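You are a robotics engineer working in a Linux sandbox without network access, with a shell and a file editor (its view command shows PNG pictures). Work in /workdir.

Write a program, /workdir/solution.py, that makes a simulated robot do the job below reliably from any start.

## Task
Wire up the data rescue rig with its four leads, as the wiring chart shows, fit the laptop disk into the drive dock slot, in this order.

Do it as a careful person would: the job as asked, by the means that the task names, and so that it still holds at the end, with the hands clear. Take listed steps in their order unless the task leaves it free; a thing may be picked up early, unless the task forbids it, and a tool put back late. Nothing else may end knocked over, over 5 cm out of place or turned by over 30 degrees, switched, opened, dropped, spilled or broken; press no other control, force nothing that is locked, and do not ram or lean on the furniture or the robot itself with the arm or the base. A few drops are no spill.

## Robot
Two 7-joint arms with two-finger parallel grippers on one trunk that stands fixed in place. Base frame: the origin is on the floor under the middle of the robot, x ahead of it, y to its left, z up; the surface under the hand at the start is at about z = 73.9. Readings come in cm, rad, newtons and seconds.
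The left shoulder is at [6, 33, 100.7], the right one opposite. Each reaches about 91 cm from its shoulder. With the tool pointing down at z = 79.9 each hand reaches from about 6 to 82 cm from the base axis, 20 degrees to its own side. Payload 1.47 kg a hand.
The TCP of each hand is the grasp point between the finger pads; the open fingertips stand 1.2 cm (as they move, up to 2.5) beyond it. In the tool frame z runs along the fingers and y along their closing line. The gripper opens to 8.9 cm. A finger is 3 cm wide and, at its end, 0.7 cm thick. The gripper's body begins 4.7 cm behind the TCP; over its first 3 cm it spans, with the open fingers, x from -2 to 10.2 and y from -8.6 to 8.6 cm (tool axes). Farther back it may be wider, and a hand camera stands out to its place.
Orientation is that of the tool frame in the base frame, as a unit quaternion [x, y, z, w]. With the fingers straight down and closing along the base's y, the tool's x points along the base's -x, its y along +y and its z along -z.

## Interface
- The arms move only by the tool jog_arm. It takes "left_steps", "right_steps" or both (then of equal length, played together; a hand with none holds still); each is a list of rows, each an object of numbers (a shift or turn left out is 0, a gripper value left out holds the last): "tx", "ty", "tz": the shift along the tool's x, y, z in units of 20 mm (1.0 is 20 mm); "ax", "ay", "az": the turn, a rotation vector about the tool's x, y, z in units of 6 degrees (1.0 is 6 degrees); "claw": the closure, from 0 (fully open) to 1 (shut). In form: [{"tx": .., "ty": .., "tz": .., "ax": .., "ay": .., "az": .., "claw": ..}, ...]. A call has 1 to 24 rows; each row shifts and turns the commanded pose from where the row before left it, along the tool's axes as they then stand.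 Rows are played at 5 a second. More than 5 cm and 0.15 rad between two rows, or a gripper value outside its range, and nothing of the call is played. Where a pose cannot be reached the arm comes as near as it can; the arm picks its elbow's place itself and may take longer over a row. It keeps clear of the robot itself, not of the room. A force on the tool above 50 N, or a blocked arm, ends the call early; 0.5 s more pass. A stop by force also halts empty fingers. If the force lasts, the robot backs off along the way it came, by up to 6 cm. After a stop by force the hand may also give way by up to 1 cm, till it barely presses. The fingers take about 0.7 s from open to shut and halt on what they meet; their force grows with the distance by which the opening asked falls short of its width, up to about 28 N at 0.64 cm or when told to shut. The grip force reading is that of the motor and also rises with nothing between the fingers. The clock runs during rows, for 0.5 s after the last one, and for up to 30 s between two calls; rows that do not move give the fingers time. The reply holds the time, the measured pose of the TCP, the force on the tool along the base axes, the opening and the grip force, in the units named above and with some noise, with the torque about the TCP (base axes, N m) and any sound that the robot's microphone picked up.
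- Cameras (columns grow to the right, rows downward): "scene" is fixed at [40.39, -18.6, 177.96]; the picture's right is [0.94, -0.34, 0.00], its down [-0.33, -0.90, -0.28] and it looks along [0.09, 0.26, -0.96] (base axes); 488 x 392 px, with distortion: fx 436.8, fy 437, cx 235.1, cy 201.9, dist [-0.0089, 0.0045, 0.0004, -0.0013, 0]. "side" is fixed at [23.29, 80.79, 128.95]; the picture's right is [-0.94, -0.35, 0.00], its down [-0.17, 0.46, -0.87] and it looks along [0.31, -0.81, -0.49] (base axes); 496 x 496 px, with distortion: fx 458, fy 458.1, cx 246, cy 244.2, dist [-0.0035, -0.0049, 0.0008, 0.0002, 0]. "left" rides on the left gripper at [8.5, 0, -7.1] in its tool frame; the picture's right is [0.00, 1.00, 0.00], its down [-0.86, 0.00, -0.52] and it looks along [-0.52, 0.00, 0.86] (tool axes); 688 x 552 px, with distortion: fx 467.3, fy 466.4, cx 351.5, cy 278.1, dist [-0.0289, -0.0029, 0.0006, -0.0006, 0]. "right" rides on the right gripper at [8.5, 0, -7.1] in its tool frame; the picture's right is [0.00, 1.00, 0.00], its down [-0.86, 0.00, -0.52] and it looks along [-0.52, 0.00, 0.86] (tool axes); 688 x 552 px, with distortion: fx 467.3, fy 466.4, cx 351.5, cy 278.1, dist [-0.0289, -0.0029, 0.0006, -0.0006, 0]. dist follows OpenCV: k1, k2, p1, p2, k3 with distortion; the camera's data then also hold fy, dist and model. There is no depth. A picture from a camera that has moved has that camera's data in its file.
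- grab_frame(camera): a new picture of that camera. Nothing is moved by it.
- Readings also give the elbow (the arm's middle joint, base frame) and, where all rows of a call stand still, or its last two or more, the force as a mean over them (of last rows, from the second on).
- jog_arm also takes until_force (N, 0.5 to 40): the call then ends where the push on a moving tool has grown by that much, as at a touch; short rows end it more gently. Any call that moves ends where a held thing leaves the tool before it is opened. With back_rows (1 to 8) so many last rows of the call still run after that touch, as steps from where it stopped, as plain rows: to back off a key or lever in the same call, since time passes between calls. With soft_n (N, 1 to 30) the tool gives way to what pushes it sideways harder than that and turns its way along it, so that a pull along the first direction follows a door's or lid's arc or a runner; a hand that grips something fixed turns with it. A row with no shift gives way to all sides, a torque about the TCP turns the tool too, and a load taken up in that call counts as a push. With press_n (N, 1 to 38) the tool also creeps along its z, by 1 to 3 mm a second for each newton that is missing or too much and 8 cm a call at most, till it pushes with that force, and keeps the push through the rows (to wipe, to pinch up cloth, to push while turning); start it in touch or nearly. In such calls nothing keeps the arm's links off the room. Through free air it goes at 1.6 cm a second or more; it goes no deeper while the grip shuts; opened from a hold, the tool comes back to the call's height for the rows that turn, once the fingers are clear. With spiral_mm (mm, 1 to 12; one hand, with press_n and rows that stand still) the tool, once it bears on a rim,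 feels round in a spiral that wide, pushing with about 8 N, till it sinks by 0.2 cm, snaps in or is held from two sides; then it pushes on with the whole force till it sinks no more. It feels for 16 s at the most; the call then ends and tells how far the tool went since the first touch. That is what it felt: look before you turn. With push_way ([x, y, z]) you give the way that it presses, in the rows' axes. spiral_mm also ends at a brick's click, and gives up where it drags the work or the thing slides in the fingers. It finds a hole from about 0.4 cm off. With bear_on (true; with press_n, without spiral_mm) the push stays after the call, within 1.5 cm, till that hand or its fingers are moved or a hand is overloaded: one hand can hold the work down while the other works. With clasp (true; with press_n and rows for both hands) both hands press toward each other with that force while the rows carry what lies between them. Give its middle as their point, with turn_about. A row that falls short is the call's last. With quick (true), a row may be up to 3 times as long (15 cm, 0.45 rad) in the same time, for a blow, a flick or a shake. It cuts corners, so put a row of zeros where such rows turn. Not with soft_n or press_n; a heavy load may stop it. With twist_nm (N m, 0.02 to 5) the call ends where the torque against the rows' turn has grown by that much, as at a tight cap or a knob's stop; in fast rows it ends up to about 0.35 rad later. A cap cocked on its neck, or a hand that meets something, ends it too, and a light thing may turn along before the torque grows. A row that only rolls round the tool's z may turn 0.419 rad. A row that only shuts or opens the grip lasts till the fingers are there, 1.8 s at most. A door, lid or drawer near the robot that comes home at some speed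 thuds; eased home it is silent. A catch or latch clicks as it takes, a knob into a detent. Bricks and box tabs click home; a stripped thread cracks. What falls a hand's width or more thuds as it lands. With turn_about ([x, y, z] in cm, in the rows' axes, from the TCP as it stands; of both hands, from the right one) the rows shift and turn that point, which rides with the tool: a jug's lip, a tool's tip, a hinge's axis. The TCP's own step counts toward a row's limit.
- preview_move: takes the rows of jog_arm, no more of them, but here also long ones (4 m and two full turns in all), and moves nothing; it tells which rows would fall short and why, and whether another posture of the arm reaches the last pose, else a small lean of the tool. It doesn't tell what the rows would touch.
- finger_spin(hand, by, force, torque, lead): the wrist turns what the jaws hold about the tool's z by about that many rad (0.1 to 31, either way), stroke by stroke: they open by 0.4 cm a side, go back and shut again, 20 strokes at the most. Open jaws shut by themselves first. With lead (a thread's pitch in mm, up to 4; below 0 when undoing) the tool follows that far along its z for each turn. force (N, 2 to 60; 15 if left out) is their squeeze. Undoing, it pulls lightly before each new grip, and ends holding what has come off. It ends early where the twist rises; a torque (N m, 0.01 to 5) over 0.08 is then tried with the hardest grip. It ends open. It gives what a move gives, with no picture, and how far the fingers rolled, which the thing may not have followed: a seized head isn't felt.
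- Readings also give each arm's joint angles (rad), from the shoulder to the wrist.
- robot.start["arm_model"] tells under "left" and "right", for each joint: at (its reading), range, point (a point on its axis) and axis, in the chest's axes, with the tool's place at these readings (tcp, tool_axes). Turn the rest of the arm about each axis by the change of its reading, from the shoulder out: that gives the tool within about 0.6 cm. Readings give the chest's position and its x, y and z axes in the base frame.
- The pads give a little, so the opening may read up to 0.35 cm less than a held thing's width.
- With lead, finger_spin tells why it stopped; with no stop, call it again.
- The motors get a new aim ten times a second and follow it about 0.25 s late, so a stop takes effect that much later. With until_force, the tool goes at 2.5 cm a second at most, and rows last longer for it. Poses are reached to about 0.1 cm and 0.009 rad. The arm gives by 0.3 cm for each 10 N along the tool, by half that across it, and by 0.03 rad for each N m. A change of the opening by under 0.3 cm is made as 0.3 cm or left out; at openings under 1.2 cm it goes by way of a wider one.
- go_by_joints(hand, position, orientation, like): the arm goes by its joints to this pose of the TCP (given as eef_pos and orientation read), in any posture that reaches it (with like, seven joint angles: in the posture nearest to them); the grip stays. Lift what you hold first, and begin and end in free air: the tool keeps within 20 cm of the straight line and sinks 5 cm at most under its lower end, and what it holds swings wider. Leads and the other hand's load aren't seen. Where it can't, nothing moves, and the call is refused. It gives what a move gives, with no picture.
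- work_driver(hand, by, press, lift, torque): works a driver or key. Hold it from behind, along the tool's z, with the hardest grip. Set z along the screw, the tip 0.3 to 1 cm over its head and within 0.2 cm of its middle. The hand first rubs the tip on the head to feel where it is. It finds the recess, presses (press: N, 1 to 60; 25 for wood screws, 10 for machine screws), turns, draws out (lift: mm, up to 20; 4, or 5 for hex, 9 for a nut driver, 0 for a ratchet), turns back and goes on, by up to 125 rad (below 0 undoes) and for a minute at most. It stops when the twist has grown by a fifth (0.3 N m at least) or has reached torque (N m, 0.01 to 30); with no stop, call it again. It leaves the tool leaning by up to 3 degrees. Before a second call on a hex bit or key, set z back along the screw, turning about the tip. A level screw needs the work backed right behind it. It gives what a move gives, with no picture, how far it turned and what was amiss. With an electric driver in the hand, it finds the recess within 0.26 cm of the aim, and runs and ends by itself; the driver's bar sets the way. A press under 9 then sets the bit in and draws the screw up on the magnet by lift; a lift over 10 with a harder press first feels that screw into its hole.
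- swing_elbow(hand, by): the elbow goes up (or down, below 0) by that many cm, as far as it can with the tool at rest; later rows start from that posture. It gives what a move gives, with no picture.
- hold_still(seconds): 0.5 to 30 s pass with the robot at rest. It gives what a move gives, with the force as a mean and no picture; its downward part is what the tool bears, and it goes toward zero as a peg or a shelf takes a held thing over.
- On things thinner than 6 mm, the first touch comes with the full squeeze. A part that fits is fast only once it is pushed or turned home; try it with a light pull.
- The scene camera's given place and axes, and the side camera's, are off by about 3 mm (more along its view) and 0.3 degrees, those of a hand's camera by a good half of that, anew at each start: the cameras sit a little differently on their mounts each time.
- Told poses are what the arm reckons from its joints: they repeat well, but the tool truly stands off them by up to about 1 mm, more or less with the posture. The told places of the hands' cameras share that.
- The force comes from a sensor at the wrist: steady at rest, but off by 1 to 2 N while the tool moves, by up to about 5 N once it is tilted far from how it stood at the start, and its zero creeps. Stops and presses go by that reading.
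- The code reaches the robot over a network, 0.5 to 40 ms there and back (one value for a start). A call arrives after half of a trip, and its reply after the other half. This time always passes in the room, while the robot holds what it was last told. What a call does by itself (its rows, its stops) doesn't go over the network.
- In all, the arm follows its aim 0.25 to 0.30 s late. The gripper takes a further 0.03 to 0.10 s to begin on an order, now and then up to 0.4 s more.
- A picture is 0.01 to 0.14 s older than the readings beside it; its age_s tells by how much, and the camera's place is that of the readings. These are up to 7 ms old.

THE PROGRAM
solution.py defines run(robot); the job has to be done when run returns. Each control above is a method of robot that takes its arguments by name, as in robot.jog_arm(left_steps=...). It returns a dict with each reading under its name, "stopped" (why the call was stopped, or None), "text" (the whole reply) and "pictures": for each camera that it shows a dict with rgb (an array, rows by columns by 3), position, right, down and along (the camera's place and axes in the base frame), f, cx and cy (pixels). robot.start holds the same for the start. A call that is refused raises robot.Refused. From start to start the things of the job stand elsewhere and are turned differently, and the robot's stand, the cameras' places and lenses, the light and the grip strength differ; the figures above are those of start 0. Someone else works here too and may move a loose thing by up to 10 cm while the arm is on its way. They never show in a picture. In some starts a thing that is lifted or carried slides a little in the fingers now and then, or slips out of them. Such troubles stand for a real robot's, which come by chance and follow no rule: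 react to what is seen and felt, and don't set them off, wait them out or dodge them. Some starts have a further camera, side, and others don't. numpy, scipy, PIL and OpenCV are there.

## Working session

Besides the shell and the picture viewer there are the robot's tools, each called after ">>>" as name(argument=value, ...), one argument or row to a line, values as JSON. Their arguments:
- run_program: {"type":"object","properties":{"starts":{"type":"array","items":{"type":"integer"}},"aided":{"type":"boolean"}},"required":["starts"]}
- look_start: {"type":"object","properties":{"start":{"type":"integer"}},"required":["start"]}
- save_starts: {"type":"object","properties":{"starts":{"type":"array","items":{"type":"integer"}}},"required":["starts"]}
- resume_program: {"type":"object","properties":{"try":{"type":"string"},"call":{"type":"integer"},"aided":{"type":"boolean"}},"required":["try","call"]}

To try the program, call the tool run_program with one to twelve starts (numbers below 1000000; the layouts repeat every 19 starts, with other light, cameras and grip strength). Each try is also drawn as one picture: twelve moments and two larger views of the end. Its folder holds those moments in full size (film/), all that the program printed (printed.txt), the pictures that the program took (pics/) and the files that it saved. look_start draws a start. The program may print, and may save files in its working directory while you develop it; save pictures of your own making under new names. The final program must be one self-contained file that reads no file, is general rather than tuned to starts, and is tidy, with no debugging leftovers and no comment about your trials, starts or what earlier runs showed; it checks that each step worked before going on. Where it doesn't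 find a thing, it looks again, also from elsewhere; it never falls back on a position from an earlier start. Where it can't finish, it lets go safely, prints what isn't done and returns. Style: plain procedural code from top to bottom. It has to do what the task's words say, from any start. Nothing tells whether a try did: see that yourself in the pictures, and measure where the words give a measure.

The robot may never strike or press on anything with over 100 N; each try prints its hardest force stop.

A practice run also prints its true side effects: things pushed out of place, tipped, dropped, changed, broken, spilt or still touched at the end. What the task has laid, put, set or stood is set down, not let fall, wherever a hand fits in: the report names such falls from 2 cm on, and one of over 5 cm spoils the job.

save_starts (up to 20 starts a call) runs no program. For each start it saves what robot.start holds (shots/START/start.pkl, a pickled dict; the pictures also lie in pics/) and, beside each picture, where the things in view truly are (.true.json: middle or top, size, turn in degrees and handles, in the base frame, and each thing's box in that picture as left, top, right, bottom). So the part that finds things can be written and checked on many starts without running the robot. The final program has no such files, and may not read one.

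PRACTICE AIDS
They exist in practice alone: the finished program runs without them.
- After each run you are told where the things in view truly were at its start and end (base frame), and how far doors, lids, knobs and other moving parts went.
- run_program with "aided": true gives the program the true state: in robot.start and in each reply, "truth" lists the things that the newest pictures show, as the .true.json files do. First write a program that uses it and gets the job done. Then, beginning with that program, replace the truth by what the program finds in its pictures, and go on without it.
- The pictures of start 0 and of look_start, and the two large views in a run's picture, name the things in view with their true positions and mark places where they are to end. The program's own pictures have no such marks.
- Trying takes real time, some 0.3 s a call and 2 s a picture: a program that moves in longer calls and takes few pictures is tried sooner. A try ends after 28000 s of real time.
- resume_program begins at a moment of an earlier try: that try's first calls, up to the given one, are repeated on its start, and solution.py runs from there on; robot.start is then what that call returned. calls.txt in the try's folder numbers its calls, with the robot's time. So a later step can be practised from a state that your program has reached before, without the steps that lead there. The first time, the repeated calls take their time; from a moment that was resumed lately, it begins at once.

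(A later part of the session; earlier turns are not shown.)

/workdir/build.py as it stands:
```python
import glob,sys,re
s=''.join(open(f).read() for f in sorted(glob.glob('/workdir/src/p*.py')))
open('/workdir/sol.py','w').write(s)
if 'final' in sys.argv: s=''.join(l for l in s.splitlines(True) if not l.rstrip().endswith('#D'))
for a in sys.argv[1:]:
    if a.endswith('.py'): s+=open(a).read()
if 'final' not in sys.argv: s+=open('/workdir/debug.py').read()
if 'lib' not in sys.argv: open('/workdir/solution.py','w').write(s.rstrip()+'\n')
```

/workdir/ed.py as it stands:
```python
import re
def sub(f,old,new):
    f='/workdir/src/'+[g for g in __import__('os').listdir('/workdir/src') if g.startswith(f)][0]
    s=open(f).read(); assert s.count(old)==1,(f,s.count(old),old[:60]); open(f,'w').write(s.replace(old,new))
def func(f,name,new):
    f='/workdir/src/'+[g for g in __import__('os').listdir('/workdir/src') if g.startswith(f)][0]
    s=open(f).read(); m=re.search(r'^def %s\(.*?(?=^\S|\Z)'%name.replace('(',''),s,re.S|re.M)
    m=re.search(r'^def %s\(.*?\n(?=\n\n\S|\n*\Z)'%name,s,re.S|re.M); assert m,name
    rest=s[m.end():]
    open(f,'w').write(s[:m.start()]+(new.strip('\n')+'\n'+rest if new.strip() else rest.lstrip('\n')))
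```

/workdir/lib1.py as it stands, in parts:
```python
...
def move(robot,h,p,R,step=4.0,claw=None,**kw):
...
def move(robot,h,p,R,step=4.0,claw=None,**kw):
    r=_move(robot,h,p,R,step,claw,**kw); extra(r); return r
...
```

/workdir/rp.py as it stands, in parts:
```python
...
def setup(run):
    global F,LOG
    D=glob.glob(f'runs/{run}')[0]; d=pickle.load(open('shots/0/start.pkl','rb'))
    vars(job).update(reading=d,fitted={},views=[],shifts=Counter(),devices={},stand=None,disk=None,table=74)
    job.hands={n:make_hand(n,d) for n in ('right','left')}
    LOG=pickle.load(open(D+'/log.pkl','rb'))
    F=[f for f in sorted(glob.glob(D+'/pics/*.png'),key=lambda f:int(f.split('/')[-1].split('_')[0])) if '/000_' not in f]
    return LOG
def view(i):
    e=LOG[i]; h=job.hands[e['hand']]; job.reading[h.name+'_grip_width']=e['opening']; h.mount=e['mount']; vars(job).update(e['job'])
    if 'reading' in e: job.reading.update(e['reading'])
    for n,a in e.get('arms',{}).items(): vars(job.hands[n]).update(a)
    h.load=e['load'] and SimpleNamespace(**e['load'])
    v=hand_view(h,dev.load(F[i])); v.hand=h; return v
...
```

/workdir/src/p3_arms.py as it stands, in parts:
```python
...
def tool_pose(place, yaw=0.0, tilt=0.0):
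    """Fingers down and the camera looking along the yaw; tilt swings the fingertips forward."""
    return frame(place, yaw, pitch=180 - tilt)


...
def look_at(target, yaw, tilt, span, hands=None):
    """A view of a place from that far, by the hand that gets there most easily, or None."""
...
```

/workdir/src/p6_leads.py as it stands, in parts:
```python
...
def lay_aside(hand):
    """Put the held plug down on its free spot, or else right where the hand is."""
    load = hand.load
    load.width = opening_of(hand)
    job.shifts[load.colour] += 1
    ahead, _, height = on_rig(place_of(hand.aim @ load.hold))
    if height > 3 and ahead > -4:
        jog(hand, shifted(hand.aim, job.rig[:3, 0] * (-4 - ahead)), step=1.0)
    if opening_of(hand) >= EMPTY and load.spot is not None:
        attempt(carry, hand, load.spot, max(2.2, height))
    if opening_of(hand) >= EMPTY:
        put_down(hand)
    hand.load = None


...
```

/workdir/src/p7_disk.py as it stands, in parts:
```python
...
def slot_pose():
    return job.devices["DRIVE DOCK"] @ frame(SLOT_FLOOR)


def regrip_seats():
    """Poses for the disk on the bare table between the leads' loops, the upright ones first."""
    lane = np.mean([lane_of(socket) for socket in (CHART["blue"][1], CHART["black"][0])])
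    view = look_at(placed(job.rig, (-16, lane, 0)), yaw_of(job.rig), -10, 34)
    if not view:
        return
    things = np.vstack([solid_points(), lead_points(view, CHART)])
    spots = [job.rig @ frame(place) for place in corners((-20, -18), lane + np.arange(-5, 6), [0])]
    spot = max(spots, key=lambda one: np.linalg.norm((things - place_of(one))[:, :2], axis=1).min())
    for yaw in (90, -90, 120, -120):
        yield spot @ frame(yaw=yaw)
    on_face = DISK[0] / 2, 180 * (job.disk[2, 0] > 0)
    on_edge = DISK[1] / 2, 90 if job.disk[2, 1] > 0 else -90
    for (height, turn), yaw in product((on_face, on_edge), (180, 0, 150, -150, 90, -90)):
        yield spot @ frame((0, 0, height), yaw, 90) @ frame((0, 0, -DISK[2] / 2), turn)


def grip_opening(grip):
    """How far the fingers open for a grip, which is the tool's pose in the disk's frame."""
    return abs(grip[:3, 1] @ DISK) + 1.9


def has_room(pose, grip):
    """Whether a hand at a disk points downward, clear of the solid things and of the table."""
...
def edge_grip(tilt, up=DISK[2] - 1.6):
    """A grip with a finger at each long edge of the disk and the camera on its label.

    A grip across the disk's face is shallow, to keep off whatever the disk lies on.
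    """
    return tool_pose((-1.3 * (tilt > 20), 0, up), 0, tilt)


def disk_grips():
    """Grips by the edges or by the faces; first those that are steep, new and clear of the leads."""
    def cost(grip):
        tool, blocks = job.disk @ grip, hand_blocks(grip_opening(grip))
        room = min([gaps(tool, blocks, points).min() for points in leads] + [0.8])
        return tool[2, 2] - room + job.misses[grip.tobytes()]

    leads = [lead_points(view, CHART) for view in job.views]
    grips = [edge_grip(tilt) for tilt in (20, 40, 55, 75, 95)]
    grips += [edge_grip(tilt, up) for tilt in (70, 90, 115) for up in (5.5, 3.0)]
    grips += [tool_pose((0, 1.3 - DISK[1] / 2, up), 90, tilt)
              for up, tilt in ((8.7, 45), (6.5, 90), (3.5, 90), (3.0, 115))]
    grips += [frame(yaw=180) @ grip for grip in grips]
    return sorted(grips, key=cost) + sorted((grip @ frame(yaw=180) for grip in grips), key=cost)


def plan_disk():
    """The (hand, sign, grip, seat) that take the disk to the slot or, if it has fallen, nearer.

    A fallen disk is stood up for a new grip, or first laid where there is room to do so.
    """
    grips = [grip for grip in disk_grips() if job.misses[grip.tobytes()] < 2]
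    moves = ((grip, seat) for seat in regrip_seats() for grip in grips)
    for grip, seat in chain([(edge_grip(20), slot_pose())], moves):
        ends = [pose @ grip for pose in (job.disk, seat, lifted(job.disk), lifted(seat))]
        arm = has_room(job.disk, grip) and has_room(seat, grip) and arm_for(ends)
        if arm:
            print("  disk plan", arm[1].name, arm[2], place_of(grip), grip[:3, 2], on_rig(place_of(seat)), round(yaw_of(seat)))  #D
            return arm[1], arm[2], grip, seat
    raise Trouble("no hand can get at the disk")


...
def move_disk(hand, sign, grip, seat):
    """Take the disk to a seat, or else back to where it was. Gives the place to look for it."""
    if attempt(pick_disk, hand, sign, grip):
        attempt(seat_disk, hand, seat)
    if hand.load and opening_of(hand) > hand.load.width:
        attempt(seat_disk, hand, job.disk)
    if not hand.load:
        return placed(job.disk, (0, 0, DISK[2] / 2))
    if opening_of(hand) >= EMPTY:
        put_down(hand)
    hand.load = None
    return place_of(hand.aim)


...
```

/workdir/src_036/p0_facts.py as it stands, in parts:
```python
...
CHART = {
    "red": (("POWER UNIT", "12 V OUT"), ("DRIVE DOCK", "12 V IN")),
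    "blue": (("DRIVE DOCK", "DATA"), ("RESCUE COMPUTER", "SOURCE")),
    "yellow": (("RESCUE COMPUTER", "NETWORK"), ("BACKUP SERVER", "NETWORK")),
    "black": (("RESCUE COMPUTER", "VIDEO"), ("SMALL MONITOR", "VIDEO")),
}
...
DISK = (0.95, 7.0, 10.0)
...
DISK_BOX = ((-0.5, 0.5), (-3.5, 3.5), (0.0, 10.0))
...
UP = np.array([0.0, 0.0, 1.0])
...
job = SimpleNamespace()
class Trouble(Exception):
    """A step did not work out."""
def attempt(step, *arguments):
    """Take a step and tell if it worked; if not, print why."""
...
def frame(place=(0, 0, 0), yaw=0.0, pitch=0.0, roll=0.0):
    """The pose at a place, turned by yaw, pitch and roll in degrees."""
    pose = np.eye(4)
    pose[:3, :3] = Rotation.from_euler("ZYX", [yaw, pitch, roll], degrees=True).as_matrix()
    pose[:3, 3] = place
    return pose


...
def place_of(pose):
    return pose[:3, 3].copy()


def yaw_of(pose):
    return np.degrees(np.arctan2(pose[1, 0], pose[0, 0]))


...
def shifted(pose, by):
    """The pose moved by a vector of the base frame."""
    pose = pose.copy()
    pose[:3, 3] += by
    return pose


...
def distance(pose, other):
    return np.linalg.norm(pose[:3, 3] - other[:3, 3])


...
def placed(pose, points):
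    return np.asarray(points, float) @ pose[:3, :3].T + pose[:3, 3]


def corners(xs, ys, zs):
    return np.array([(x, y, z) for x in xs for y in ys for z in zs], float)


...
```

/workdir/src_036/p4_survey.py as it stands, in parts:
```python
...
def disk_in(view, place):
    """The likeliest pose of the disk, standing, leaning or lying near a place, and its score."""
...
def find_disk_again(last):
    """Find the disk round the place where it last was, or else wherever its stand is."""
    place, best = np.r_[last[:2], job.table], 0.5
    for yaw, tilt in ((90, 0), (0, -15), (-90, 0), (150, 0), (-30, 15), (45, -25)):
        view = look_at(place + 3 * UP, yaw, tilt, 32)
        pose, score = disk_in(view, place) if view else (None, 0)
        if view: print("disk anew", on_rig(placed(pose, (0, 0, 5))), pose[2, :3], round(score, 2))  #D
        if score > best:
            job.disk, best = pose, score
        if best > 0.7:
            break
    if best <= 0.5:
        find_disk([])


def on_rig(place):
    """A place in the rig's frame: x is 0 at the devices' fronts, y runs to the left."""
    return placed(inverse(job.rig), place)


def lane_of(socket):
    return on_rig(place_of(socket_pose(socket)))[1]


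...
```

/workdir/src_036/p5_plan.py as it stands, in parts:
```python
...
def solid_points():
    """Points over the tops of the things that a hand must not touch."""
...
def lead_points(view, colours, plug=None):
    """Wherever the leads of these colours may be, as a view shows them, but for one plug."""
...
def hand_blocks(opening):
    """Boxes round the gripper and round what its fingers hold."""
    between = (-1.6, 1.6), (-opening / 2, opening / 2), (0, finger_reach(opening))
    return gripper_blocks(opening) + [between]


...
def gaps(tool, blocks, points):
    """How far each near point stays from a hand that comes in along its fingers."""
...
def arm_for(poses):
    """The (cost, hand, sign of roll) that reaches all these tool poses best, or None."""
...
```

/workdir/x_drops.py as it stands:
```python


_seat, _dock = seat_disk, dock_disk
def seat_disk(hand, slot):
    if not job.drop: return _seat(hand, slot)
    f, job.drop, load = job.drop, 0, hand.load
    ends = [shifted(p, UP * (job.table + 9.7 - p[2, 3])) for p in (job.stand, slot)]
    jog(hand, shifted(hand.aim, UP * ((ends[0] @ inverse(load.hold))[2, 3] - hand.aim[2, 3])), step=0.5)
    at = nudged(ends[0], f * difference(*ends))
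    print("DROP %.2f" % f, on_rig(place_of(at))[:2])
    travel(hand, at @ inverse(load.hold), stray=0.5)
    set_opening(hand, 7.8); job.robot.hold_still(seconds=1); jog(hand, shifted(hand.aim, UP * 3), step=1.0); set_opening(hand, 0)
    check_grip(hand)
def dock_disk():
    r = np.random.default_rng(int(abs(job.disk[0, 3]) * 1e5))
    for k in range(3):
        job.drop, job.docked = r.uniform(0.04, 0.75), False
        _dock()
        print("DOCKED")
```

```bash
cd /workdir && python - <<'E'
from ed import *
sub('p7','''def regrip_seats():''','''def lifted(pose):
    """The disk's pose over this one, at the height at which it is carried."""
    return shifted(pose, UP * (job.table + 9.7 - placed(pose, corners(*DISK_BOX))[:, 2].min()))


def regrip_seats():''')
sub('p7','''    load = hand.load
    over = shifted(seat, UP * (job.table + 9.7 - seat[2, 3]))
''','''    load, over = hand.load, lifted(seat)
''')
sub('p7','''    if attempt(pick_disk, hand, sign, grip):
        attempt(seat_disk, hand, seat)
''','''    job.misses[grip.tobytes()] += 1
    job.views = []
    if attempt(pick_disk, hand, sign, grip) and attempt(seat_disk, hand, seat):
        job.misses.clear()
''')
sub('p4','''            job.disk, best = pose, score
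''','''            job.disk, job.views, best = pose, [view], score
''')
E
python build.py lib; cat > t33.py <<'E'
from rp import *
import time,io,contextlib
from multiprocessing import Pool
cv2.setNumThreads(1)
def one(a):
    D,i=a; setup(D); out=f'{D} {i}'
    v=view(i); place=placed(v.pose,(0,0,32)); place[2]=job.table
    with contextlib.redirect_stdout(io.StringIO()): p,s=disk_in(v,place)
    out+=f" {s:.2f} {p[2,:3].round(1)}"
    job.disk=p; job.views=[v]; job.balks=Counter(); job.misses=Counter(); 
    lp=sol.__dict__.setdefault('_lp',sol.lead_points)
    sol.look_at=lambda *a: 1; sol.lead_points=lambda w,c: lp(w,c) if w!=1 else placed(job.rig,[(-17,-8,0),(-17,-33,0)])
    for k in range(3):
      t0=time.time()
      try:
        with contextlib.redirect_stdout(io.StringIO()): h,sg,g,seat=plan_disk()
        job.misses[g.tobytes()]+=1
        room=gaps(job.disk@g,hand_blocks(grip_opening(g)),lp(v,CHART)).min()
        out+=f"\n    => {h.name} {place_of(g).round(1)} {g[:3,2].round(1)} seat {seat[2,:3].round()} room {room:.1f} {time.time()-t0:.0f}s"
      except Trouble as t: out+=f' => {t} {time.time()-t0:.0f}s'; break
    return out
A=[('036*150',120),('036*159',112),('036*161',135),('036*154',114),('036*152',118),('036*153',130),('036*155',171),('036*156',142),('036*160',171)]
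for o in Pool(4).map(one,A): print(re.sub(r' +',' ',o))
E
python t33.py
```

```text
036*150 120 0.72 [0.8 0.6 0. ] => no hand can get at the disk 2s
036*159 112 0.92 [-0. 1. 0.]
 => left [0. 2.2 6.5] [-0. -1. 0.] seat [-0. 1. 0.] room 1.8 1s
 => left [0. 2.2 3.5] [-0. -1. 0.] seat [-0. 1. 0.] room 2.1 1s
 => left [0. 2.2 6.5] [-0. -1. 0.] seat [-0. 1. 0.] room 1.8 1s
036*161 135 0.84 [0. 1. 0.]
 => left [0. 2.2 3.5] [-0. -1. 0.] seat [-0. 1. 0.] room 1.9 1s
 => left [0. 2.2 3. ] [-0. -0.9 0.4] seat [-0. 1. 0.] room 1.8 1s
 => left [0. 2.2 6.5] [-0. -1. 0.] seat [-0. 1. 0.] room 0.5 1s
036*154 114 0.60 [ 0.7 -0. 0.7]
 => left [ 1.3 -0. 5.5] [-0.9 0. -0.3] seat [1. 0. 0.] room 0.6 1s
 => left [ 1.3 -0. 3. ] [-0.9 0. -0.3] seat [1. 0. 0.] room 0.4 1s
 => left [ 1.3 -0. 5.5] [-0.9 0. -0.3] seat [1. 0. 0.] room 0.6 1s
036*152 118 0.70 [ 1. 0. -0.]
 => left [ 1.3 -0. 3. ] [-1. 0. 0.] seat [1. 0. 0.] room 0.0 1s
 => left [ 1.3 -0. 3. ] [-0.9 0. -0.3] seat [1. 0. 0.] room 0.0 1s
 => left [ 1.3 -0. 5.5] [-0.9 0. 0.4] seat [1. 0. 0.] room 0.0 1s
036*153 130 0.73 [ 1. 0.1 -0. ]
 => left [ 1.3 -0. 8.4] [-0.8 0. -0.6] seat [0. 0. 1.] room 0.0 1s
 => left [ 1.3 -0. 8.4] [-0.6 0. -0.8] seat [0. 0. 1.] room 0.0 1s
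 => left [ 1.3 -0. 8.4] [-0.8 0. -0.6] seat [0. 0. 1.] room 0.0 1s
036*155 171 0.70 [ 1. -0.1 -0.1]
 => left [ 1.3 -0. 8.4] [-0.8 0. -0.6] seat [0. 0. 1.] room 0.0 0s
 => left [ 1.3 -0. 8.4] [-0.6 0. -0.8] seat [0. 0. 1.] room 0.0 0s
 => left [ 1.3 -0. 8.4] [-0.8 0. -0.6] seat [0. 0. 1.] room 0.0 1s
036*156 142 0.95 [-1. -0.1 -0.1]
 => left [-1.3 0. 8.4] [ 0.8 0. -0.6] seat [0. 0. 1.] room 1.3 1s
 => left [-1.3 0. 8.4] [ 0.8 0. -0.6] seat [0. 0. 1.] room 1.3 1s
 => left [-1.3 0. 8.4] [1. 0. 0.1] seat [-1. 0. 0.] room 1.4 0s
036*160 171 0.96 [-0.9 -0.4 -0.1]
 => left [-1.3 0. 8.4] [ 0.8 0. -0.6] seat [0. 0. 1.] room 1.6 0s
 => left [-1.3 0. 8.4] [ 0.8 0. -0.6] seat [0. 0. 1.] room 1.6 0s
 => left [-1.3 0. 8.4] [1. 0. 0.1] seat [-1. 0. 0.] room 1.8 0s
```

```bash
cd /workdir && python - <<'E'
from ed import *
func('p7','disk_grips','''def disk_grips():
    """Grips by the edges or by the faces, from all sides and either way round."""
    grips = [edge_grip(tilt) for tilt in (20, 40, 55, 75, 95)]
    grips += [edge_grip(tilt, up) for tilt in (70, 90, 115) for up in (5.5, 3.5, 1.8)]
    grips += [tool_pose((0, 1.3 - DISK[1] / 2, up), 90, tilt)
              for up, tilt in ((8.7, 45), (6.5, 90), (3.5, 90), (3.0, 115))]
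    return [frame(yaw=side) @ grip @ frame(yaw=turn)
            for turn, grip, side in product((0, 180), grips, (0, 180))]


def regrips():
    """The (grip, seat) for a fallen disk, the best first.

    A good grip is steep, sees the disk, keeps clear of the leads and has not failed yet.
    A good seat stands the disk up; the others only take it to where there is room for that.
    """
    leads, seats, moves = [lead_points(view, CHART) for view in job.views], regrip_seats(), []
    for grip in disk_grips():
        tool, blocks = job.disk @ grip, hand_blocks(grip_opening(grip))
        room = min([gaps(tool, blocks, points).min() for points in leads] + [0.6])
        blind = np.linalg.norm(placed(grip, (3, 0, 0)) - (0, 0, DISK[2] / 2))
        cost = tool[2, 2] + 0.1 * blind - 3 * room + 0.8 * job.misses[grip.tobytes()]
        moves += [(cost - seat[2, 2], grip, seat) for seat in seats]
    for _, grip, seat in sorted(moves, key=lambda move: move[0]):
        yield grip, seat
''')
func('p7','regrip_seats','''def regrip_seats():
    """Poses for the disk on the bare table between the leads' loops: standing, flat and on edge."""
    lane = np.mean([lane_of(socket) for socket in (CHART["blue"][1], CHART["black"][0])])
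    view = look_at(placed(job.rig, (-16, lane, 0)), yaw_of(job.rig), -10, 34)
    if not view:
        return []
    things = np.vstack([solid_points(), lead_points(view, CHART)])
    spots = [job.rig @ frame(place) for place in corners((-20, -18), lane + np.arange(-5, 6), [0])]
    spot = max(spots, key=lambda one: np.linalg.norm((things - place_of(one))[:, :2], axis=1).min())
    flat = DISK[0] / 2, 180 if job.disk[2, 0] > 0 else 0
    on_edge = DISK[1] / 2, 90 if job.disk[2, 1] > 0 else -90
    return [spot @ frame(yaw=yaw) for yaw in (90, -90, 120, -120)] + [
        spot @ frame((0, 0, height), yaw, 90) @ frame((0, 0, -DISK[2] / 2), turn)
        for height, turn in (flat, on_edge) for yaw in (180, 0, 150, -150, 90, -90)]
''')
func('p7','plan_disk','''def plan_disk():
    """The (hand, sign, grip, seat) that take the disk to the slot or, if it has fallen, nearer."""
    for grip, seat in chain([(edge_grip(20), slot_pose())], regrips()):
        ends = [pose @ grip for pose in (job.disk, seat, lifted(job.disk), lifted(seat))]
        arm = has_room(job.disk, grip) and has_room(seat, grip) and arm_for(ends)
        if arm:
            print("  disk plan", arm[1].name, arm[2], place_of(grip), grip[:3, 2], on_rig(place_of(seat)), round(yaw_of(seat)))  #D
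            return arm[1], arm[2], grip, seat
    raise Trouble("no hand can get at the disk")
''')
sub('p7','(cost - seat[2, 2], grip, seat)','(cost - round(seat[2, 2]), grip, seat)')
E
python build.py lib; python - <<'E'
s=open('/workdir/t33.py').read()
s=s.replace("    return out\nA=","""    job.misses.clear(); out+='\\n   chain:'
    for k in range(5):
      try:
        with contextlib.redirect_stdout(io.StringIO()): h,sg,g,seat=plan_disk()
      except Trouble as t: out+=' STUCK'; break
      out+=f" {h.name[0]} {place_of(g).round(1)} x{g[:3,0].round(1)} > {seat[2,:3].round()}"
      job.disk=seat; job.views=[]
      if distance(seat,slot_pose())<.1: out+=' SLOT'; break
    return out
A=""")
open('/workdir/t33.py','w').write(s)
E
python t33.py
```

```text
036*150 120 0.72 [0.8 0.6 0. ] => no hand can get at the disk 3s
 chain: STUCK
036*159 112 0.92 [-0. 1. 0.]
 => left [0. 2.2 6.5] [-0. -1. 0.] seat [-0. 1. 0.] room 1.8 1s
 => left [0. 2.2 3.5] [-0. -1. 0.] seat [-0. 1. 0.] room 2.1 1s
 => left [0. 2.2 3. ] [-0. -0.9 0.4] seat [-0. 1. 0.] room 2.2 1s
 chain: l [0. 2.2 6.5] x[-0. -0. -1.] > [-0. 1. 0.] r [0. 2.2 8.7] x[ 0. 0.7 -0.7] > [0. 0. 1.] l [-0. 0. 8.4] x[-0.9 0. -0.3] > [0. 0. 1.] SLOT
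036*161 135 0.84 [0. 1. 0.]
 => left [0. 2.2 3.5] [-0. -1. 0.] seat [-0. 1. 0.] room 1.9 1s
 => left [0. 2.2 3. ] [-0. -0.9 0.4] seat [-0. 1. 0.] room 1.8 1s
 => left [0. 2.2 3.5] [-0. -1. 0.] seat [-0. 1. 0.] room 1.9 1s
 chain: l [0. 2.2 3.5] x[0. 0. 1.] > [-0. 1. 0.] r [0. 2.2 8.7] x[ 0. 0.7 -0.7] > [0. 0. 1.] l [-0. 0. 8.4] x[-0.9 0. -0.3] > [0. 0. 1.] SLOT
036*154 114 0.60 [ 0.7 -0. 0.7]
 => left [ 1.3 -0. 5.5] [-0.9 0. -0.3] seat [1. 0. 0.] room 0.6 1s
 => left [ 1.3 -0. 5.5] [-0.9 0. -0.3] seat [1. 0. 0.] room 0.6 1s
 => left [ 1.3 -0. 3.5] [-1. 0. 0.] seat [1. 0. 0.] room 0.4 2s
 chain: l [ 1.3 -0. 5.5] x[ 0.3 -0. -0.9] > [1. 0. 0.] r [ 1.3 -0. 8.4] x[ 0.6 -0. -0.8] > [0. 0. 1.] l [-0. 0. 8.4] x[-0.9 0. -0.3] > [0. 0. 1.] SLOT
036*152 118 0.70 [ 1. 0. -0.]
 => left [ 1.3 -0. 1.8] [-1. 0. 0.] seat [1. 0. 0.] room 0.0 1s
 => left [ 1.3 -0. 3.5] [-1. 0. 0.] seat [1. 0. 0.] room 0.0 1s
 => left [ 1.3 -0. 5.5] [-0.9 0. 0.4] seat [1. 0. 0.] room 0.0 1s
 chain: l [ 1.3 -0. 1.8] x[ 0. -0. 1.] > [1. 0. 0.] l [ 1.3 -0. 8.4] x[ 0.6 -0. -0.8] > [0. 0. 1.] l [-0. 0. 8.4] x[-0.9 0. -0.3] > [0. 0. 1.] SLOT
036*153 130 0.73 [ 1. 0.1 -0. ]
 => left [ 1.3 -0. 8.4] [-0.8 0. -0.6] seat [0. 0. 1.] room 0.0 1s
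 => left [ 1.3 -0. 8.4] [-0.6 0. -0.8] seat [0. 0. 1.] room 0.0 2s
 => left [ 1.3 -0. 8.4] [-1. 0. 0.1] seat [1. 0. 0.] room 0.0 1s
 chain: l [ 1.3 -0. 8.4] x[ 0.6 -0. -0.8] > [0. 0. 1.] l [-0. 0. 8.4] x[-0.9 0. -0.3] > [0. 0. 1.] SLOT
036*155 171 0.70 [ 1. -0.1 -0.1]
 => left [ 1.3 -0. 8.4] [-0.8 0. -0.6] seat [0. 0. 1.] room 0.0 1s
 => left [ 1.3 -0. 8.4] [-0.6 0. -0.8] seat [0. 0. 1.] room 0.0 1s
 => left [ 1.3 -0. 8.4] [-1. 0. 0.1] seat [1. 0. 0.] room 0.0 1s
 chain: l [ 1.3 -0. 8.4] x[ 0.6 -0. -0.8] > [0. 0. 1.] l [-0. 0. 8.4] x[-0.9 0. -0.3] > [0. 0. 1.] SLOT
036*156 142 0.95 [-1. -0.1 -0.1]
 => left [-1.3 0. 8.4] [ 0.8 0. -0.6] seat [0. 0. 1.] room 1.3 1s
 => left [-1.3 0. 8.4] [1. 0. 0.1] seat [-1. 0. 0.] room 1.4 0s
 => left [-1.3 0. 8.4] [ 1. 0. -0.3] seat [-1. 0. 0.] room 1.5 0s
 chain: l [-1.3 0. 8.4] x[-0.6 0. -0.8] > [0. 0. 1.] r [-0. 0. 8.4] x[-0.9 0. -0.3] > [0. 0. 1.] SLOT
036*160 171 0.96 [-0.9 -0.4 -0.1]
 => left [-1.3 0. 8.4] [ 0.8 0. -0.6] seat [0. 0. 1.] room 1.6 0s
 => left [-1.3 0. 8.4] [1. 0. 0.1] seat [-1. 0. 0.] room 1.8 0s
 => left [-1.3 0. 8.4] [ 1. 0. -0.3] seat [-1. 0. 0.] room 1.8 0s
 chain: l [-1.3 0. 8.4] x[-0.6 0. -0.8] > [0. 0. 1.] r [-0. 0. 8.4] x[-0.9 0. -0.3] > [0. 0. 1.] SLOT
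```

```bash
cd /workdir && cat src/p1_vision.py src/p2_find.py
```

```text
# ----------------------------------------------------------------------------------------
# Pictures
# ----------------------------------------------------------------------------------------

def make_view(picture, mount=None):
    """An undistorted picture with its camera; mount corrects the camera's told pose."""
    lens = np.array([[picture["f"], 0, picture["cx"]],
                     [0, picture.get("fy", picture["f"]), picture["cy"]], [0, 0, 1]])
    rgb = np.asarray(picture["rgb"], np.float32)
    maps = cv2.initUndistortRectifyMap(lens, np.asarray(picture.get("dist", np.zeros(5)), float),
                                       None, lens, rgb.shape[1::-1], cv2.CV_32FC1)
    rgb = cv2.remap(rgb, *maps, cv2.INTER_CUBIC, borderMode=cv2.BORDER_REPLICATE).clip(0)
    pose = np.eye(4)
    pose[:3] = np.transpose([picture[key] for key in ("right", "down", "along", "position")])
    some = rgb[::4, ::4].reshape(-1, 3)
    plain = some[some.min(1) > 0.6 * some.max(1)]
    rgb /= np.median(plain[plain.sum(1) >= np.percentile(plain.sum(1), 60)], axis=0)
    return SimpleNamespace(rgb=rgb, grey=rgb.mean(2), lens=lens,
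                           pose=pose if mount is None else pose @ mount,
                           open=np.ones(rgb.shape[:2], np.uint8))


def project(view, points):
    seen = placed(inverse(view.pose), points) @ view.lens.T
    return seen[..., :2] / np.maximum(seen[..., 2:], 0.5)


def blank_out(view, mask, points, rim=3):
    """Clear the part of a mask that the convex solid with these corners covers."""
    depth = placed(inverse(view.pose), points)[:, 2] - 1
    before, behind = np.flatnonzero(depth > 0), np.flatnonzero(depth <= 0)
    cuts = [(points[one] * depth[other] - points[other] * depth[one]) / (depth[other] - depth[one])
            for one in before for other in behind]
    if len(before):
        pixels = project(view, list(points[before]) + cuts)
        hull = cv2.convexHull(np.round(pixels).astype(np.int32))
        cv2.fillConvexPoly(mask, hull, 0)
        cv2.polylines(mask, [hull], True, 0, 2 * rim)


def flatten(view, layer, origin, across, down, shape):
    """Resample a layer of a view onto a plane whose pixel steps are across and down."""
    plane = np.transpose([np.r_[across, 0], np.r_[down, 0], np.r_[origin, 1]])
    warp = view.lens @ (inverse(view.pose) @ plane)[:3]
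    flat = cv2.warpPerspective(layer, warp, shape[::-1],
                               flags=cv2.INTER_LINEAR | cv2.WARP_INVERSE_MAP)
    rows, columns = np.ogrid[:shape[0], :shape[1]]
    flat[warp[2, 0] * columns + warp[2, 1] * rows + warp[2, 2] < 1] = 0
    return flat


def blur(layer, width):
    return cv2.GaussianBlur(layer, (0, 0), width)


def disc(width):
    size = int(width) | 1
    return cv2.getStructuringElement(cv2.MORPH_ELLIPSE, (size, size))


# ----------------------------------------------------------------------------------------
# Finding things by their print
# ----------------------------------------------------------------------------------------

PRINT_STEP = 0.05

# How far a fit may shift and turn a thing that stands upright, and one that may lie anyhow.
UPRIGHT = (2, 2, 2, 0, 0, 0.3)
ANYHOW = (2, 2, 2, 0.3, 0.3, 0.3)


@lru_cache(None)
def lettering(text):
    """A line of text as white on black, cut to its ink."""
    font = ImageFont.load_default(96)
    sheet = Image.new("L", (110 * len(text), 160))
    ImageDraw.Draw(sheet).text((10, 10), text, fill=255, font=font, stroke_width=2)
    return np.asarray(sheet.crop(sheet.getbbox()), np.float32) / 255


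def draw_print(width, bottom, top, lines, sockets=(), depth=0.0):
    """The expected look of a face: lines (text, right, up, size, ink), sockets (right, kind, hole)."""
    fine = PRINT_STEP / 5
    shape = round((top - bottom) / PRINT_STEP), round(width / PRINT_STEP)
    sheet = np.zeros((5 * shape[0], 5 * shape[1]), np.float32)
    for text, right, up, size, ink in lines:
        word = cv2.resize(lettering(text), (round(size[0] / fine), round(size[1] / fine)))
        row = round((top - up) / fine - word.shape[0] / 2)
        column = round((right + width / 2) / fine - word.shape[1] / 2)
        sheet[row:row + word.shape[0], column:column + word.shape[1]] += ink * word
    ups, rights = np.mgrid[:sheet.shape[0], :sheet.shape[1]] * fine + fine / 2
    for right, kind, hole in sockets:
        sideways, upward = np.abs(rights - width / 2 - right), np.abs(top - ups - SOCKET_HEIGHT)
        wide, high = PLUGS[kind].rim
        outside = (np.hypot(sideways, upward) - wide / 2 if kind == "red"
                   else np.maximum(sideways - wide / 2, upward - high / 2))
        sheet[outside < 0.03] = hole + 1
        sheet[outside < -0.03] = hole
    return SimpleNamespace(sheet=cv2.resize(sheet, shape[::-1], interpolation=cv2.INTER_AREA),
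                           corner=(depth, (width - PRINT_STEP) / 2, top - PRINT_STEP / 2))


@lru_cache(None)
def device_print(name):
    device = DEVICES[name]
    ink = -1 if name == "POWER UNIT" else 1
    hole = {"POWER UNIT": -1.0, "BACKUP SERVER": -0.75}.get(name, -0.15)
    lines = [(name, 0, NAME_HEIGHT, device.name, ink)]
    lines += [(text, right, LABEL_HEIGHT, size, ink)
              for text, (right, _, size) in device.sockets.items()]
    return draw_print(device.case[1] - 0.6, 0.5, 7.0, lines,
                      [(right, kind, hole) for right, kind, _ in device.sockets.values()])


def socket_print(socket):
    """The part of a device's print right round one socket (device, label)."""
    name, label = socket
    whole = device_print(name)
    depth, left, top = whole.corner
    row = round((top - SOCKET_HEIGHT - 1.0) / PRINT_STEP)
    column = round((left + DEVICES[name].sockets[label][0] - 1.4) / PRINT_STEP)
    return SimpleNamespace(sheet=whole.sheet[row:row + 40, column:column + 56],
                           corner=(depth, left - column * PRINT_STEP, top - row * PRINT_STEP))


@lru_cache(None)
def disk_print():
    return draw_print(5.6, 3.7, 8.8, [(*word, -1) for word in DISK_LABEL], depth=-DISK[0] / 2)


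@lru_cache(None)
def rim_print():
    """The edges that the disk's plain side shows: its outline and the frame of its contacts."""
    pattern = draw_print(DISK[1] + 2, -1, DISK[2] + 1, (), depth=-DISK[0] / 2)
    for wide, high in (np.array(DISK[1:]) - 0.06, CONTACTS):
        ends = (np.array(pattern.corner[1:]) - [(wide / 2, high), (-wide / 2, 0.03)]) / PRINT_STEP
        cv2.rectangle(pattern.sheet, *ends.round().astype(int).tolist(), 1.0, 3)
    return pattern


def edges_of(view):
    """A view of the edges in a view, whichever of their sides is the brighter."""
    slope = np.hypot(*np.gradient(np.log(blur(view.grey, 1.2) + 0.1)))
    return SimpleNamespace(**{**vars(view), "grey": blur(slope / (slope + 0.03), 1.0)})


def face_picture(view, layer, pose, pattern, border=0, coarse=1):
    """A layer of a view, flattened onto a printed face and a border of so many pixels."""
    across, down = -pose[:3, 1] * PRINT_STEP, -pose[:3, 2] * PRINT_STEP
    origin = placed(pose, pattern.corner) + (across + down) * ((coarse - 1) / 2 - border * coarse)
    shape = tuple(side // coarse + 2 * border for side in pattern.sheet.shape)
    return flatten(view, layer, origin, across * coarse, down * coarse, shape)


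def detail(layer, seen, width):
    """The strokes of about that width in the seen part of a layer, at even contrast."""
    def smooth(values, by):
        return blur(values * seen, by) / (blur(seen, by) + 1e-3)
    strokes = (smooth(layer, width) - smooth(layer, 2.5 * width)) * seen
    power = smooth(strokes ** 2, 4 * width)
    return strokes / np.sqrt(power + 0.3 * (power * seen).sum() / (seen.sum() + 1) + 1e-9)


def search_print(view, pattern, guesses, reach, coarse=2):
    """The best match of a print within reach of any guessed pose, along that pose's face."""
    rows, columns = (side // coarse for side in pattern.sheet.shape)
    sheet = cv2.resize(pattern.sheet, (columns, rows), interpolation=cv2.INTER_AREA)
    wanted = detail(sheet, np.ones_like(sheet), 1.3)
    border = round(reach / PRINT_STEP / coarse)
    best = -1.0, guesses[0]
    for pose in guesses:
        seen = (face_picture(view, view.open * 255, pose, pattern, border, coarse) == 255)
        found = detail(face_picture(view, view.grey, pose, pattern, border, coarse),
                       seen.astype(np.float32), 1.3)
        power = cv2.matchTemplate(found ** 2, np.ones_like(wanted), cv2.TM_CCORR)
        full = (wanted ** 2).sum()
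        match = cv2.matchTemplate(found, wanted, cv2.TM_CCORR) / np.sqrt(
            full * np.maximum(power, 0.3 * full))
        _, score, _, (column, row) = cv2.minMaxLoc(match)
        if score > best[0]:
            offset = np.array([0, border - column, border - row]) * PRINT_STEP * coarse
            best = score, pose @ frame(offset)
    return best


def fit_print(view, pattern, guess, slack, widths=(3.0, 1.5)):
    """The pose at which a print matches a view best, and how well it does (0 to 1)."""
    change, score = np.zeros(6), 0.0
    for width in widths:
        seen = face_picture(view, view.open * 255, nudged(guess, change), pattern) == 255
        seen = cv2.erode(seen.astype(np.float32), disc(5))
        model = detail(pattern.sheet, seen, width).ravel()
        if model @ model < 100:
            return guess, 0.0

        def residuals(trial):
            face = face_picture(view, view.grey, nudged(guess, trial), pattern)
            found = detail(face, seen, width).ravel()
            return (found * np.linalg.norm(model) / (np.linalg.norm(found) + 1e-9) - model) / 5

        for _ in range(12):
            before, change = change, improve(change, residuals, slack)
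            if np.abs((change - before) * [1, 1, 1, 5, 5, 5]).max() < 0.003:
                break
        score = 1 - 12.5 * (residuals(change) ** 2).sum() / (model @ model)
    return nudged(guess, change), score


def fit_disk(view, guesses, reach, slack):
    """The disk's pose near one of the guesses, and how well its label or its plain side matches."""
    pattern, flip, coarse, widths = disk_print(), frame(), 2 + (reach > 5), (3.0, 1.5)
    if difference(guesses[0], view.pose)[0] > 0:
        pattern, flip, coarse, widths = rim_print(), frame(yaw=180), 5, (7.0, 4.0, 2.0)
        view = edges_of(view)
    pose = search_print(view, pattern, [guess @ flip for guess in guesses], reach, coarse)[1]
    pose, score = fit_print(view, pattern, pose, slack, widths)
    return pose @ flip, score


# ----------------------------------------------------------------------------------------
# Finding things by their outline
# ----------------------------------------------------------------------------------------

def outline(view, pose, parts, covers):
    """Points (own frame) along the outline of convex parts, with outward picture normals."""
    solids = list(parts) + list(covers)
    pixels = [project(view, placed(pose, solid)).astype(np.float32) for solid in solids]
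    rings = [cv2.convexHull(some, returnPoints=False).ravel() for some in pixels]
    points, normals = [], []
    for index, part in enumerate(parts):
        ring = np.r_[rings[index], rings[index][0]]
        sides = np.diff(pixels[index][ring], axis=0)
        lengths = np.linalg.norm(sides, axis=1) + 1e-6
        run = np.r_[0, np.cumsum(lengths)]
        stops = np.arange(0, run[-1], max(2.5, run[-1] / 200))
        side = np.searchsorted(run, stops, "right") - 1
        spots = np.transpose([np.interp(stops, run, axis) for axis in part[ring].T])
        bare = np.ones(len(spots), bool)
        for other in set(range(len(solids))) - {index}:
            hull = pixels[other][rings[other]]
            bare &= [cv2.pointPolygonTest(hull, tuple(pixel), True) < -1.5
                     for pixel in project(view, placed(pose, spots))]
        points.append(spots[bare])
        normals.append((sides[side, ::-1] * [1, -1] / lengths[side, None])[bare])
    return np.vstack(points), np.vstack(normals)


def search_outline(sight, parts, covers, guess):
    """Slide and turn a guessed pose in its own plane until its outline lies on the best edges."""
    view, layer, mask = sight
    points, normals = (some[::2] for some in outline(view, guess, parts, covers))
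    width = 0.06 * view.lens[0, 0] / distance(view.pose, guess)
    slopes = np.gradient(blur(layer, width))[::-1]
    shifts, middle = corners(np.arange(-12, 13), np.arange(-8, 9), [0]) / 10, parts[0].mean(0)
    best = 0.0, guess
    for yaw in range(-16, 17, 4):
        pose = guess @ frame(middle, yaw) @ frame(-middle)
        pixels = project(view, placed(pose, points + shifts[:, None])).T[::-1]
        fall = -sum(map_coordinates(slope, pixels, order=0) * normal[:, None]
                    for slope, normal in zip(slopes, normals.T))
        seen = map_coordinates(mask, pixels, order=0) > 0
        strength = np.where(seen, np.sqrt(fall.clip(0) * width), 0.2).mean(0)
        if strength.max() > best[0]:
            best = strength.max(), pose @ frame(shifts[strength.argmax()])
    return best[1]


def nearest_edges(layer, pixels, normals, reach):
    """Along each normal: the offset of the strongest near fall of the layer, and its steepness."""
    offsets = np.arange(-reach - 1, reach + 1.1, 0.5)
    line = pixels[:, None] + offsets[:, None] * normals[:, None]
    values = map_coordinates(layer, (line[..., 1], line[..., 0]), order=1, mode="nearest")
    fall = (values[:, :-4] - values[:, 4:]) / 2
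    offsets = offsets[2:-2]
    peaks = (fall[:, 1:-1] >= fall[:, :-2]) & (fall[:, 1:-1] >= fall[:, 2:])
    merit = fall[:, 1:-1] * peaks * np.exp(-(offsets[1:-1] / reach) ** 2)
    best, rows = merit.argmax(1) + 1, np.arange(len(pixels))
    before, top, after = (fall[rows, best + shift] for shift in (-1, 0, 1))
    fine = 0.25 * (before - after) / np.minimum(before - 2 * top + after, -1e-6)
    return offsets[best] + fine.clip(-0.25, 0.25), top * (merit.max(1) > 0)


def fit_outline(sight, parts, covers, guess, slack, reaches=(9, 6, 4, 3), faint=0.012):
    """Fit a solid's pose to a sight (view, layer, mask), in whose layer the solid is bright.

    Gives the pose, and the share of its visible outline that lies on an edge.
    """
    view, layer, mask = sight
    change, share = np.zeros(6), 0.0
    for reach in reaches:
        pose = nudged(guess, change)
        points, normals = outline(view, pose, parts, covers)
        pixels = project(view, placed(pose, points))
        seen = map_coordinates(mask, pixels.T[::-1], order=0) > 0
        offsets, steep = nearest_edges(layer, pixels, normals, reach)
        good = seen & (steep > faint)
        if good.sum() < 12:
            return guess, 0.0

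        def residuals(trial):
            moved = project(view, placed(nudged(guess, trial), points)) - pixels
            return ((moved * normals).sum(1) - offsets)[good] / 2

        for _ in range(3):
            change = improve(change, residuals, slack, outlier=reach / 7)
        share = (np.abs(residuals(change)) < 0.75).sum() / max(seen.sum(), 30)
    return nudged(guess, change), share


def finger_plates(opening):
    """The rubber pad and the plate of both fingers, with round corners, in the tool frame."""
    arc = np.linspace(0, np.pi / 2, 7)
    plates = []
    for half, short, faces in ((1.5, 0.1, (0.0, 0.2)), (1.6, 0.0, (0.15, 0.64))):
        end = finger_reach(opening) - short
        edge = [(sign * (half - 0.4 + 0.4 * np.cos(angle)), end - 0.4 + 0.4 * np.sin(angle))
                for angle in arc for sign in (-1, 1)] + [(-half, end - 3.6), (half, end - 3.6)]
        plates += [np.array([(x, side * (opening / 2 + out), z) for x, z in edge for out in faces])
                   for side in (-1, 1)]
    return plates


def camera_mount(view, tool, opening):
    """The correction of a hand camera's told pose that puts the fingertips where it sees them."""
    covers = [corners(*block) for block in finger_blocks(opening)[4:]]
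    to_camera = inverse(view.pose) @ tool
    plates, covers = ([placed(to_camera, solid) for solid in solids]
                      for solids in (finger_plates(opening), covers))
    pose, share = fit_outline((view, blur(-view.grey, 0.8), np.ones_like(view.open)), plates,
                              covers, view.pose, [0.3, 0.3, 0.4, 0.002, 0.002, 0.005],
                              reaches=(22, 14, 8, 5, 3, 3), faint=0.04)
    return inverse(pose) @ view.pose, share


# ----------------------------------------------------------------------------------------
# Finding things by their colour
# ----------------------------------------------------------------------------------------

MAP_STEP = 0.1


def colour_layer(view, colour):
    """How strongly each pixel has a lead's colour: about 0.6 on the lead and 0 on the table."""
    smooth = blur(view.rgb, 0.9)
    red, green, blue = smooth.transpose(2, 0, 1)

    def lead(one, other):
        return (one - other) / (one + other + 0.04)

    if colour == "red":
        return lead(red, green) - np.abs(lead(green, blue)) / 2
    if colour == "yellow":
        return lead(np.minimum(red, green), blue)
    if colour == "blue":
        return np.minimum(lead(blue, red), 3 * lead(blue, green))
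    light = smooth.max(2)
    coarse = cv2.resize(light, None, fx=1 / 8, fy=1 / 8, interpolation=cv2.INTER_AREA)
    plug_wide = 3.4 * view.lens[0, 0] / (view.pose[2, 3] - job.table + 3) / 8
    ground = blur(cv2.morphologyEx(coarse, cv2.MORPH_CLOSE, disc(plug_wide + 2)), 1.5)
    tint = np.maximum(lead(light, smooth.min(2)) - 0.15, 0)
    return (1 - light / cv2.resize(ground, light.shape[::-1]).clip(0.3) - 2 * tint).clip(-0.1)


def lead_mask(view, colour):
    """The pixels of a lead. Of the black one only those at a sharp edge, which shadows lack."""
    mask = colour_layer(view, colour) > 0.4
    if colour == "black":
        smooth = blur(view.rgb, 0.9)
        mask &= smooth.max(2) < 0.5 * cv2.dilate(smooth.min(2), disc(11))
    return mask


def table_map(view, layer, middle, height, half):
    """A layer as it would lie at that height, within half of a place; rows run along y."""
    size = 2 * round(half / MAP_STEP) + 1
    return flatten(view, layer, np.r_[middle[:2] - half, height], (MAP_STEP, 0, 0),
                   (0, MAP_STEP, 0), (size, size))


def view_middle(view, height):
    """Where a view's axis comes down to that height."""
    along = view.pose[:3, 2]
    return place_of(view.pose) + along * (height - view.pose[2, 3]) / min(along[2], -0.3)


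def patch_of(view, mask, height, least_width):
    """The middle of the largest patch of a mask that is at least so wide, or None."""
    middle, half = view_middle(view, height), 45
    flat = table_map(view, mask.astype(np.uint8) * view.open, middle, height, half)
    flat = cv2.morphologyEx(flat, cv2.MORPH_OPEN, disc(least_width / MAP_STEP))
    count, _, stats, centres = cv2.connectedComponentsWithStats(flat)
    if count < 2:
        return None
    largest = 1 + stats[1:, cv2.CC_STAT_AREA].argmax()
    return np.r_[middle[:2] - half + centres[largest] * MAP_STEP, height]


def plug_shape(colour, view, pose):
    """A plug's body and strain relief, and what hides or blurs their outline: cable and tip."""
    plug, rounding, inset = PLUGS[colour], 0.22, 0.245
    core = corners((inset - BODY_LENGTH, -inset), np.array([-1, 1]) * (plug.width / 2 - inset),
                   np.array([-1, 1]) * (plug.thick / 2 - inset))
    ball = np.array([way / np.linalg.norm(way) for way in corners(*[(-1, 0, 1)] * 3) if way.any()])
    body = (core[:, None] + rounding * ball).reshape(-1, 3)

    def rod(*rings):
        return np.array([(x, radius * np.cos(angle), radius * np.sin(angle))
                         for x, radius in rings for angle in np.arange(16) * np.pi / 8])

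    relief = rod((-BODY_LENGTH, 0.38), (-BODY_LENGTH - RELIEF_LENGTH, 0.27))
    cable = rod((-BODY_LENGTH - RELIEF_LENGTH, 0.25), (-BODY_LENGTH - RELIEF_LENGTH - 1, 0.3))
    tip_in_the_way = colour == "black" or difference(pose, view.pose)[0] > 0
    return [body, relief], [cable] + [corners(*plug_blocks(colour)[0])] * int(tip_in_the_way)


def plug_blocks(colour):
    """Boxes round a plug's tip, its body and its strain relief."""
    plug = PLUGS[colour]
    return [(along, (-wide / 2, wide / 2), (-high / 2, high / 2)) for along, (wide, high) in (
        ((0, plug.tip), np.array(plug.rim) - 0.14), ((-BODY_LENGTH, 0), (plug.width, plug.thick)),
        ((-BODY_LENGTH - RELIEF_LENGTH - 0.5, -BODY_LENGTH), (0.6, 0.6)))]


@lru_cache(None)
def plug_stencils(colour, yaw):
    """Map weights for where a plug of that yaw shows its colour, and for where it does not."""
    across, along = np.mgrid[-42:43, -42:43] * MAP_STEP
    cosine, sine = np.cos(np.radians(yaw)), np.sin(np.radians(yaw))
    ahead = along * cosine + across * sine
    aside = np.abs(across * cosine - along * sine)
    end, half = BODY_LENGTH / 2, PLUGS[colour].width / 2
    outside = np.maximum(np.abs(ahead) - end, aside - half)
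    body = outside < 0
    tail = (ahead < -end) & (ahead > -end - 2.4) & (aside < 0.22)
    flanks = (outside > 0.3) & (outside < 0.8) & (aside > 0.55) & (ahead < end)
    nose = (ahead > end + 1.2) & (ahead < end + 2.4) & (aside < 0.4)
    return (np.float32(0.7 * body / body.sum() + 0.3 * tail / tail.sum()),
            np.float32(0.85 * flanks / flanks.sum() + 0.15 * nose / nose.sum()))


def plug_guesses(view, colour, layer, mask):
    """The likeliest poses of plugs that lie on the table, with their scores, best first."""
    height = job.table + PLUGS[colour].thick / 2
    middle, half = view_middle(view, height), min(36, view.pose[2, 3] - height)
    coloured, plain = (table_map(view, np.float32(part * mask), middle, height, half)
                       for part in (layer > 0.33, layer <= 0.33))
    yaws = range(-180, 180, 10)
    scores, best_yaw = np.zeros(coloured.shape, np.float32), np.zeros(coloured.shape)
    for yaw in yaws:
        inside, around = plug_stencils(colour, yaw)
        score = cv2.filter2D(coloured, -1, inside) ** 2 * cv2.filter2D(plain, -1, around)
        best_yaw[score > scores] = yaw
        scores = np.maximum(scores, score)
    guesses = []
    while len(guesses) < 5 and scores.max() > 0.3:
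        _, score, _, (column, row) = cv2.minMaxLoc(scores)
        place = np.r_[middle[:2] - half + np.array([column, row]) * MAP_STEP, height]
        yaw = best_yaw[row, column]
        guesses.append((score, frame(place, yaw) @ frame((BODY_LENGTH / 2, 0, 0))))
        cv2.ellipse(scores, (column, row), (28, 11), yaw, 0, 360, 0, -1)
    return guesses


def plug_middle(pose):
    return placed(pose, (-BODY_LENGTH / 2, 0, 0))


def cable_behind(sight, pose):
    """How strongly a lead's colour runs on from the back of a plug, short breaks aside."""
    view, layer, mask = sight
    fan = [[(-BODY_LENGTH - back, back * aside, 0) for aside in np.linspace(-0.25, 0.25, 7)]
           for back in np.arange(0.4, 2.9, 0.2)]
    pixels = project(view, placed(pose, fan)).T[::-1]
    return np.percentile(map_coordinates(layer * mask, pixels, order=0).max(0), 30)


def plugs_in(view, colour, expected=()):
    """The loose plugs of one colour that a view shows, the surest first."""
    layer, mask = colour_layer(view, colour), table_mask(view)
    bright = [lead_mask(view, other) for other in CHART if other not in (colour, "black")]
    whole = view, layer, mask
    sight = view, layer, mask * (1 - cv2.dilate(np.uint8(np.any(bright, axis=0)), disc(9)))
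    plugs = []
    for score, guess in plug_guesses(view, colour, layer, mask) + [(0.45, one) for one in expected]:
        pose = search_outline(sight, *plug_shape(colour, view, guess), guess)
        turned = pose @ frame((-BODY_LENGTH, 0, 0), 180)
        if cable_behind(whole, turned) > cable_behind(whole, pose) + 0.15:
            pose = turned
        pose, share = fit_outline(sight, *plug_shape(colour, view, pose), pose,
                                  [0.5, 0.5, 0, 0, 0, 0.2], reaches=(5, 4, 3))
        sureness = score + share - 0.4 * (cable_behind(whole, pose) < 0.2)
        if share > 0.3 and sureness > 0.9 and on_rig(place_of(pose))[0] > -BENCH_DEPTH:
            plugs.append(SimpleNamespace(colour=colour, pose=pose, sureness=sureness, sight=sight))
    return distinct(plugs)


def distinct(plugs):
    """The plugs, surest first, without those that lie on a surer one or on its strain relief."""
    kept = []
    for plug in sorted(plugs, key=lambda plug: -plug.sureness):
        seen_from = [placed(inverse(other.pose), plug_middle(plug.pose)) for other in kept]
        if not any(-6 < x < 1 and abs(y) < 1.05 for x, y, _ in seen_from):
            kept.append(plug)
    return kept


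def front_mask(view):
    """Where a view shows the bench in front of the devices or beside their row."""
    mask = np.ones_like(view.open)
    rows, columns = np.ogrid[:mask.shape[0], :mask.shape[1]]
    rays = (inverse(job.rig) @ view.pose)[:3, :3] @ inverse(view.lens)
    ahead, aside, up = (ray[0] * columns + ray[1] * rows + ray[2] for ray in rays)
    x, y, z = on_rig(place_of(view.pose))
    run = z / np.maximum(-up, 0.05)
    mask[x + run * ahead > np.where(y + run * aside > 22, 20, 4)] = 0
    return mask * view.open


def table_mask(view):
    """Where a view can show loose leads: not on the rig, the disk or the fitted plugs."""
    mask = front_mask(view)
    for pose, block in solid_things():
        blank_out(view, mask, placed(pose, corners(*block)), rim=2)
    return mask


def socket_pose(socket):
    """The pose of a plug that is fully home in a socket (device, label)."""
    name, label = socket
    return job.devices[name] @ frame((0, -DEVICES[name].sockets[label][0], SOCKET_HEIGHT))


def rig_things():
    """Boxes (pose and ranges) round the label feeder, the devices and the fitted plugs."""
    boxes = [(job.rig, FEEDER), (job.devices["SMALL MONITOR"], SCREEN)]
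    for name, pose in job.devices.items():
        deep, wide, high = DEVICES[name].case
        boxes.append((pose, ((0, deep), (-wide / 2, wide / 2), (0, high))))
    for socket, colour in job.fitted.items():
        boxes += [(socket_pose(socket), block) for block in plug_blocks(colour)]
    return boxes


def solid_things():
    """Boxes round all that a hand must keep off: the rig, the stand and the disk."""
    return rig_things() + [(job.stand, block) for block in STAND] + [(job.disk, DISK_BOX)]
```

```bash
cd /workdir && python build.py x_drops.py && python -m pyflakes solution.py 2>&1 | head; tail -5 solution.py
```

```text
python3.13: No module named pyflakes
    try:
        _run(_Spy(robot))
    finally:
        _pickle.dump(_log, open("log.pkl", "wb"))
        print("\n" * 1, "END", len(job.fitted), round(job.reading["clock"]), " " * 4000)
```

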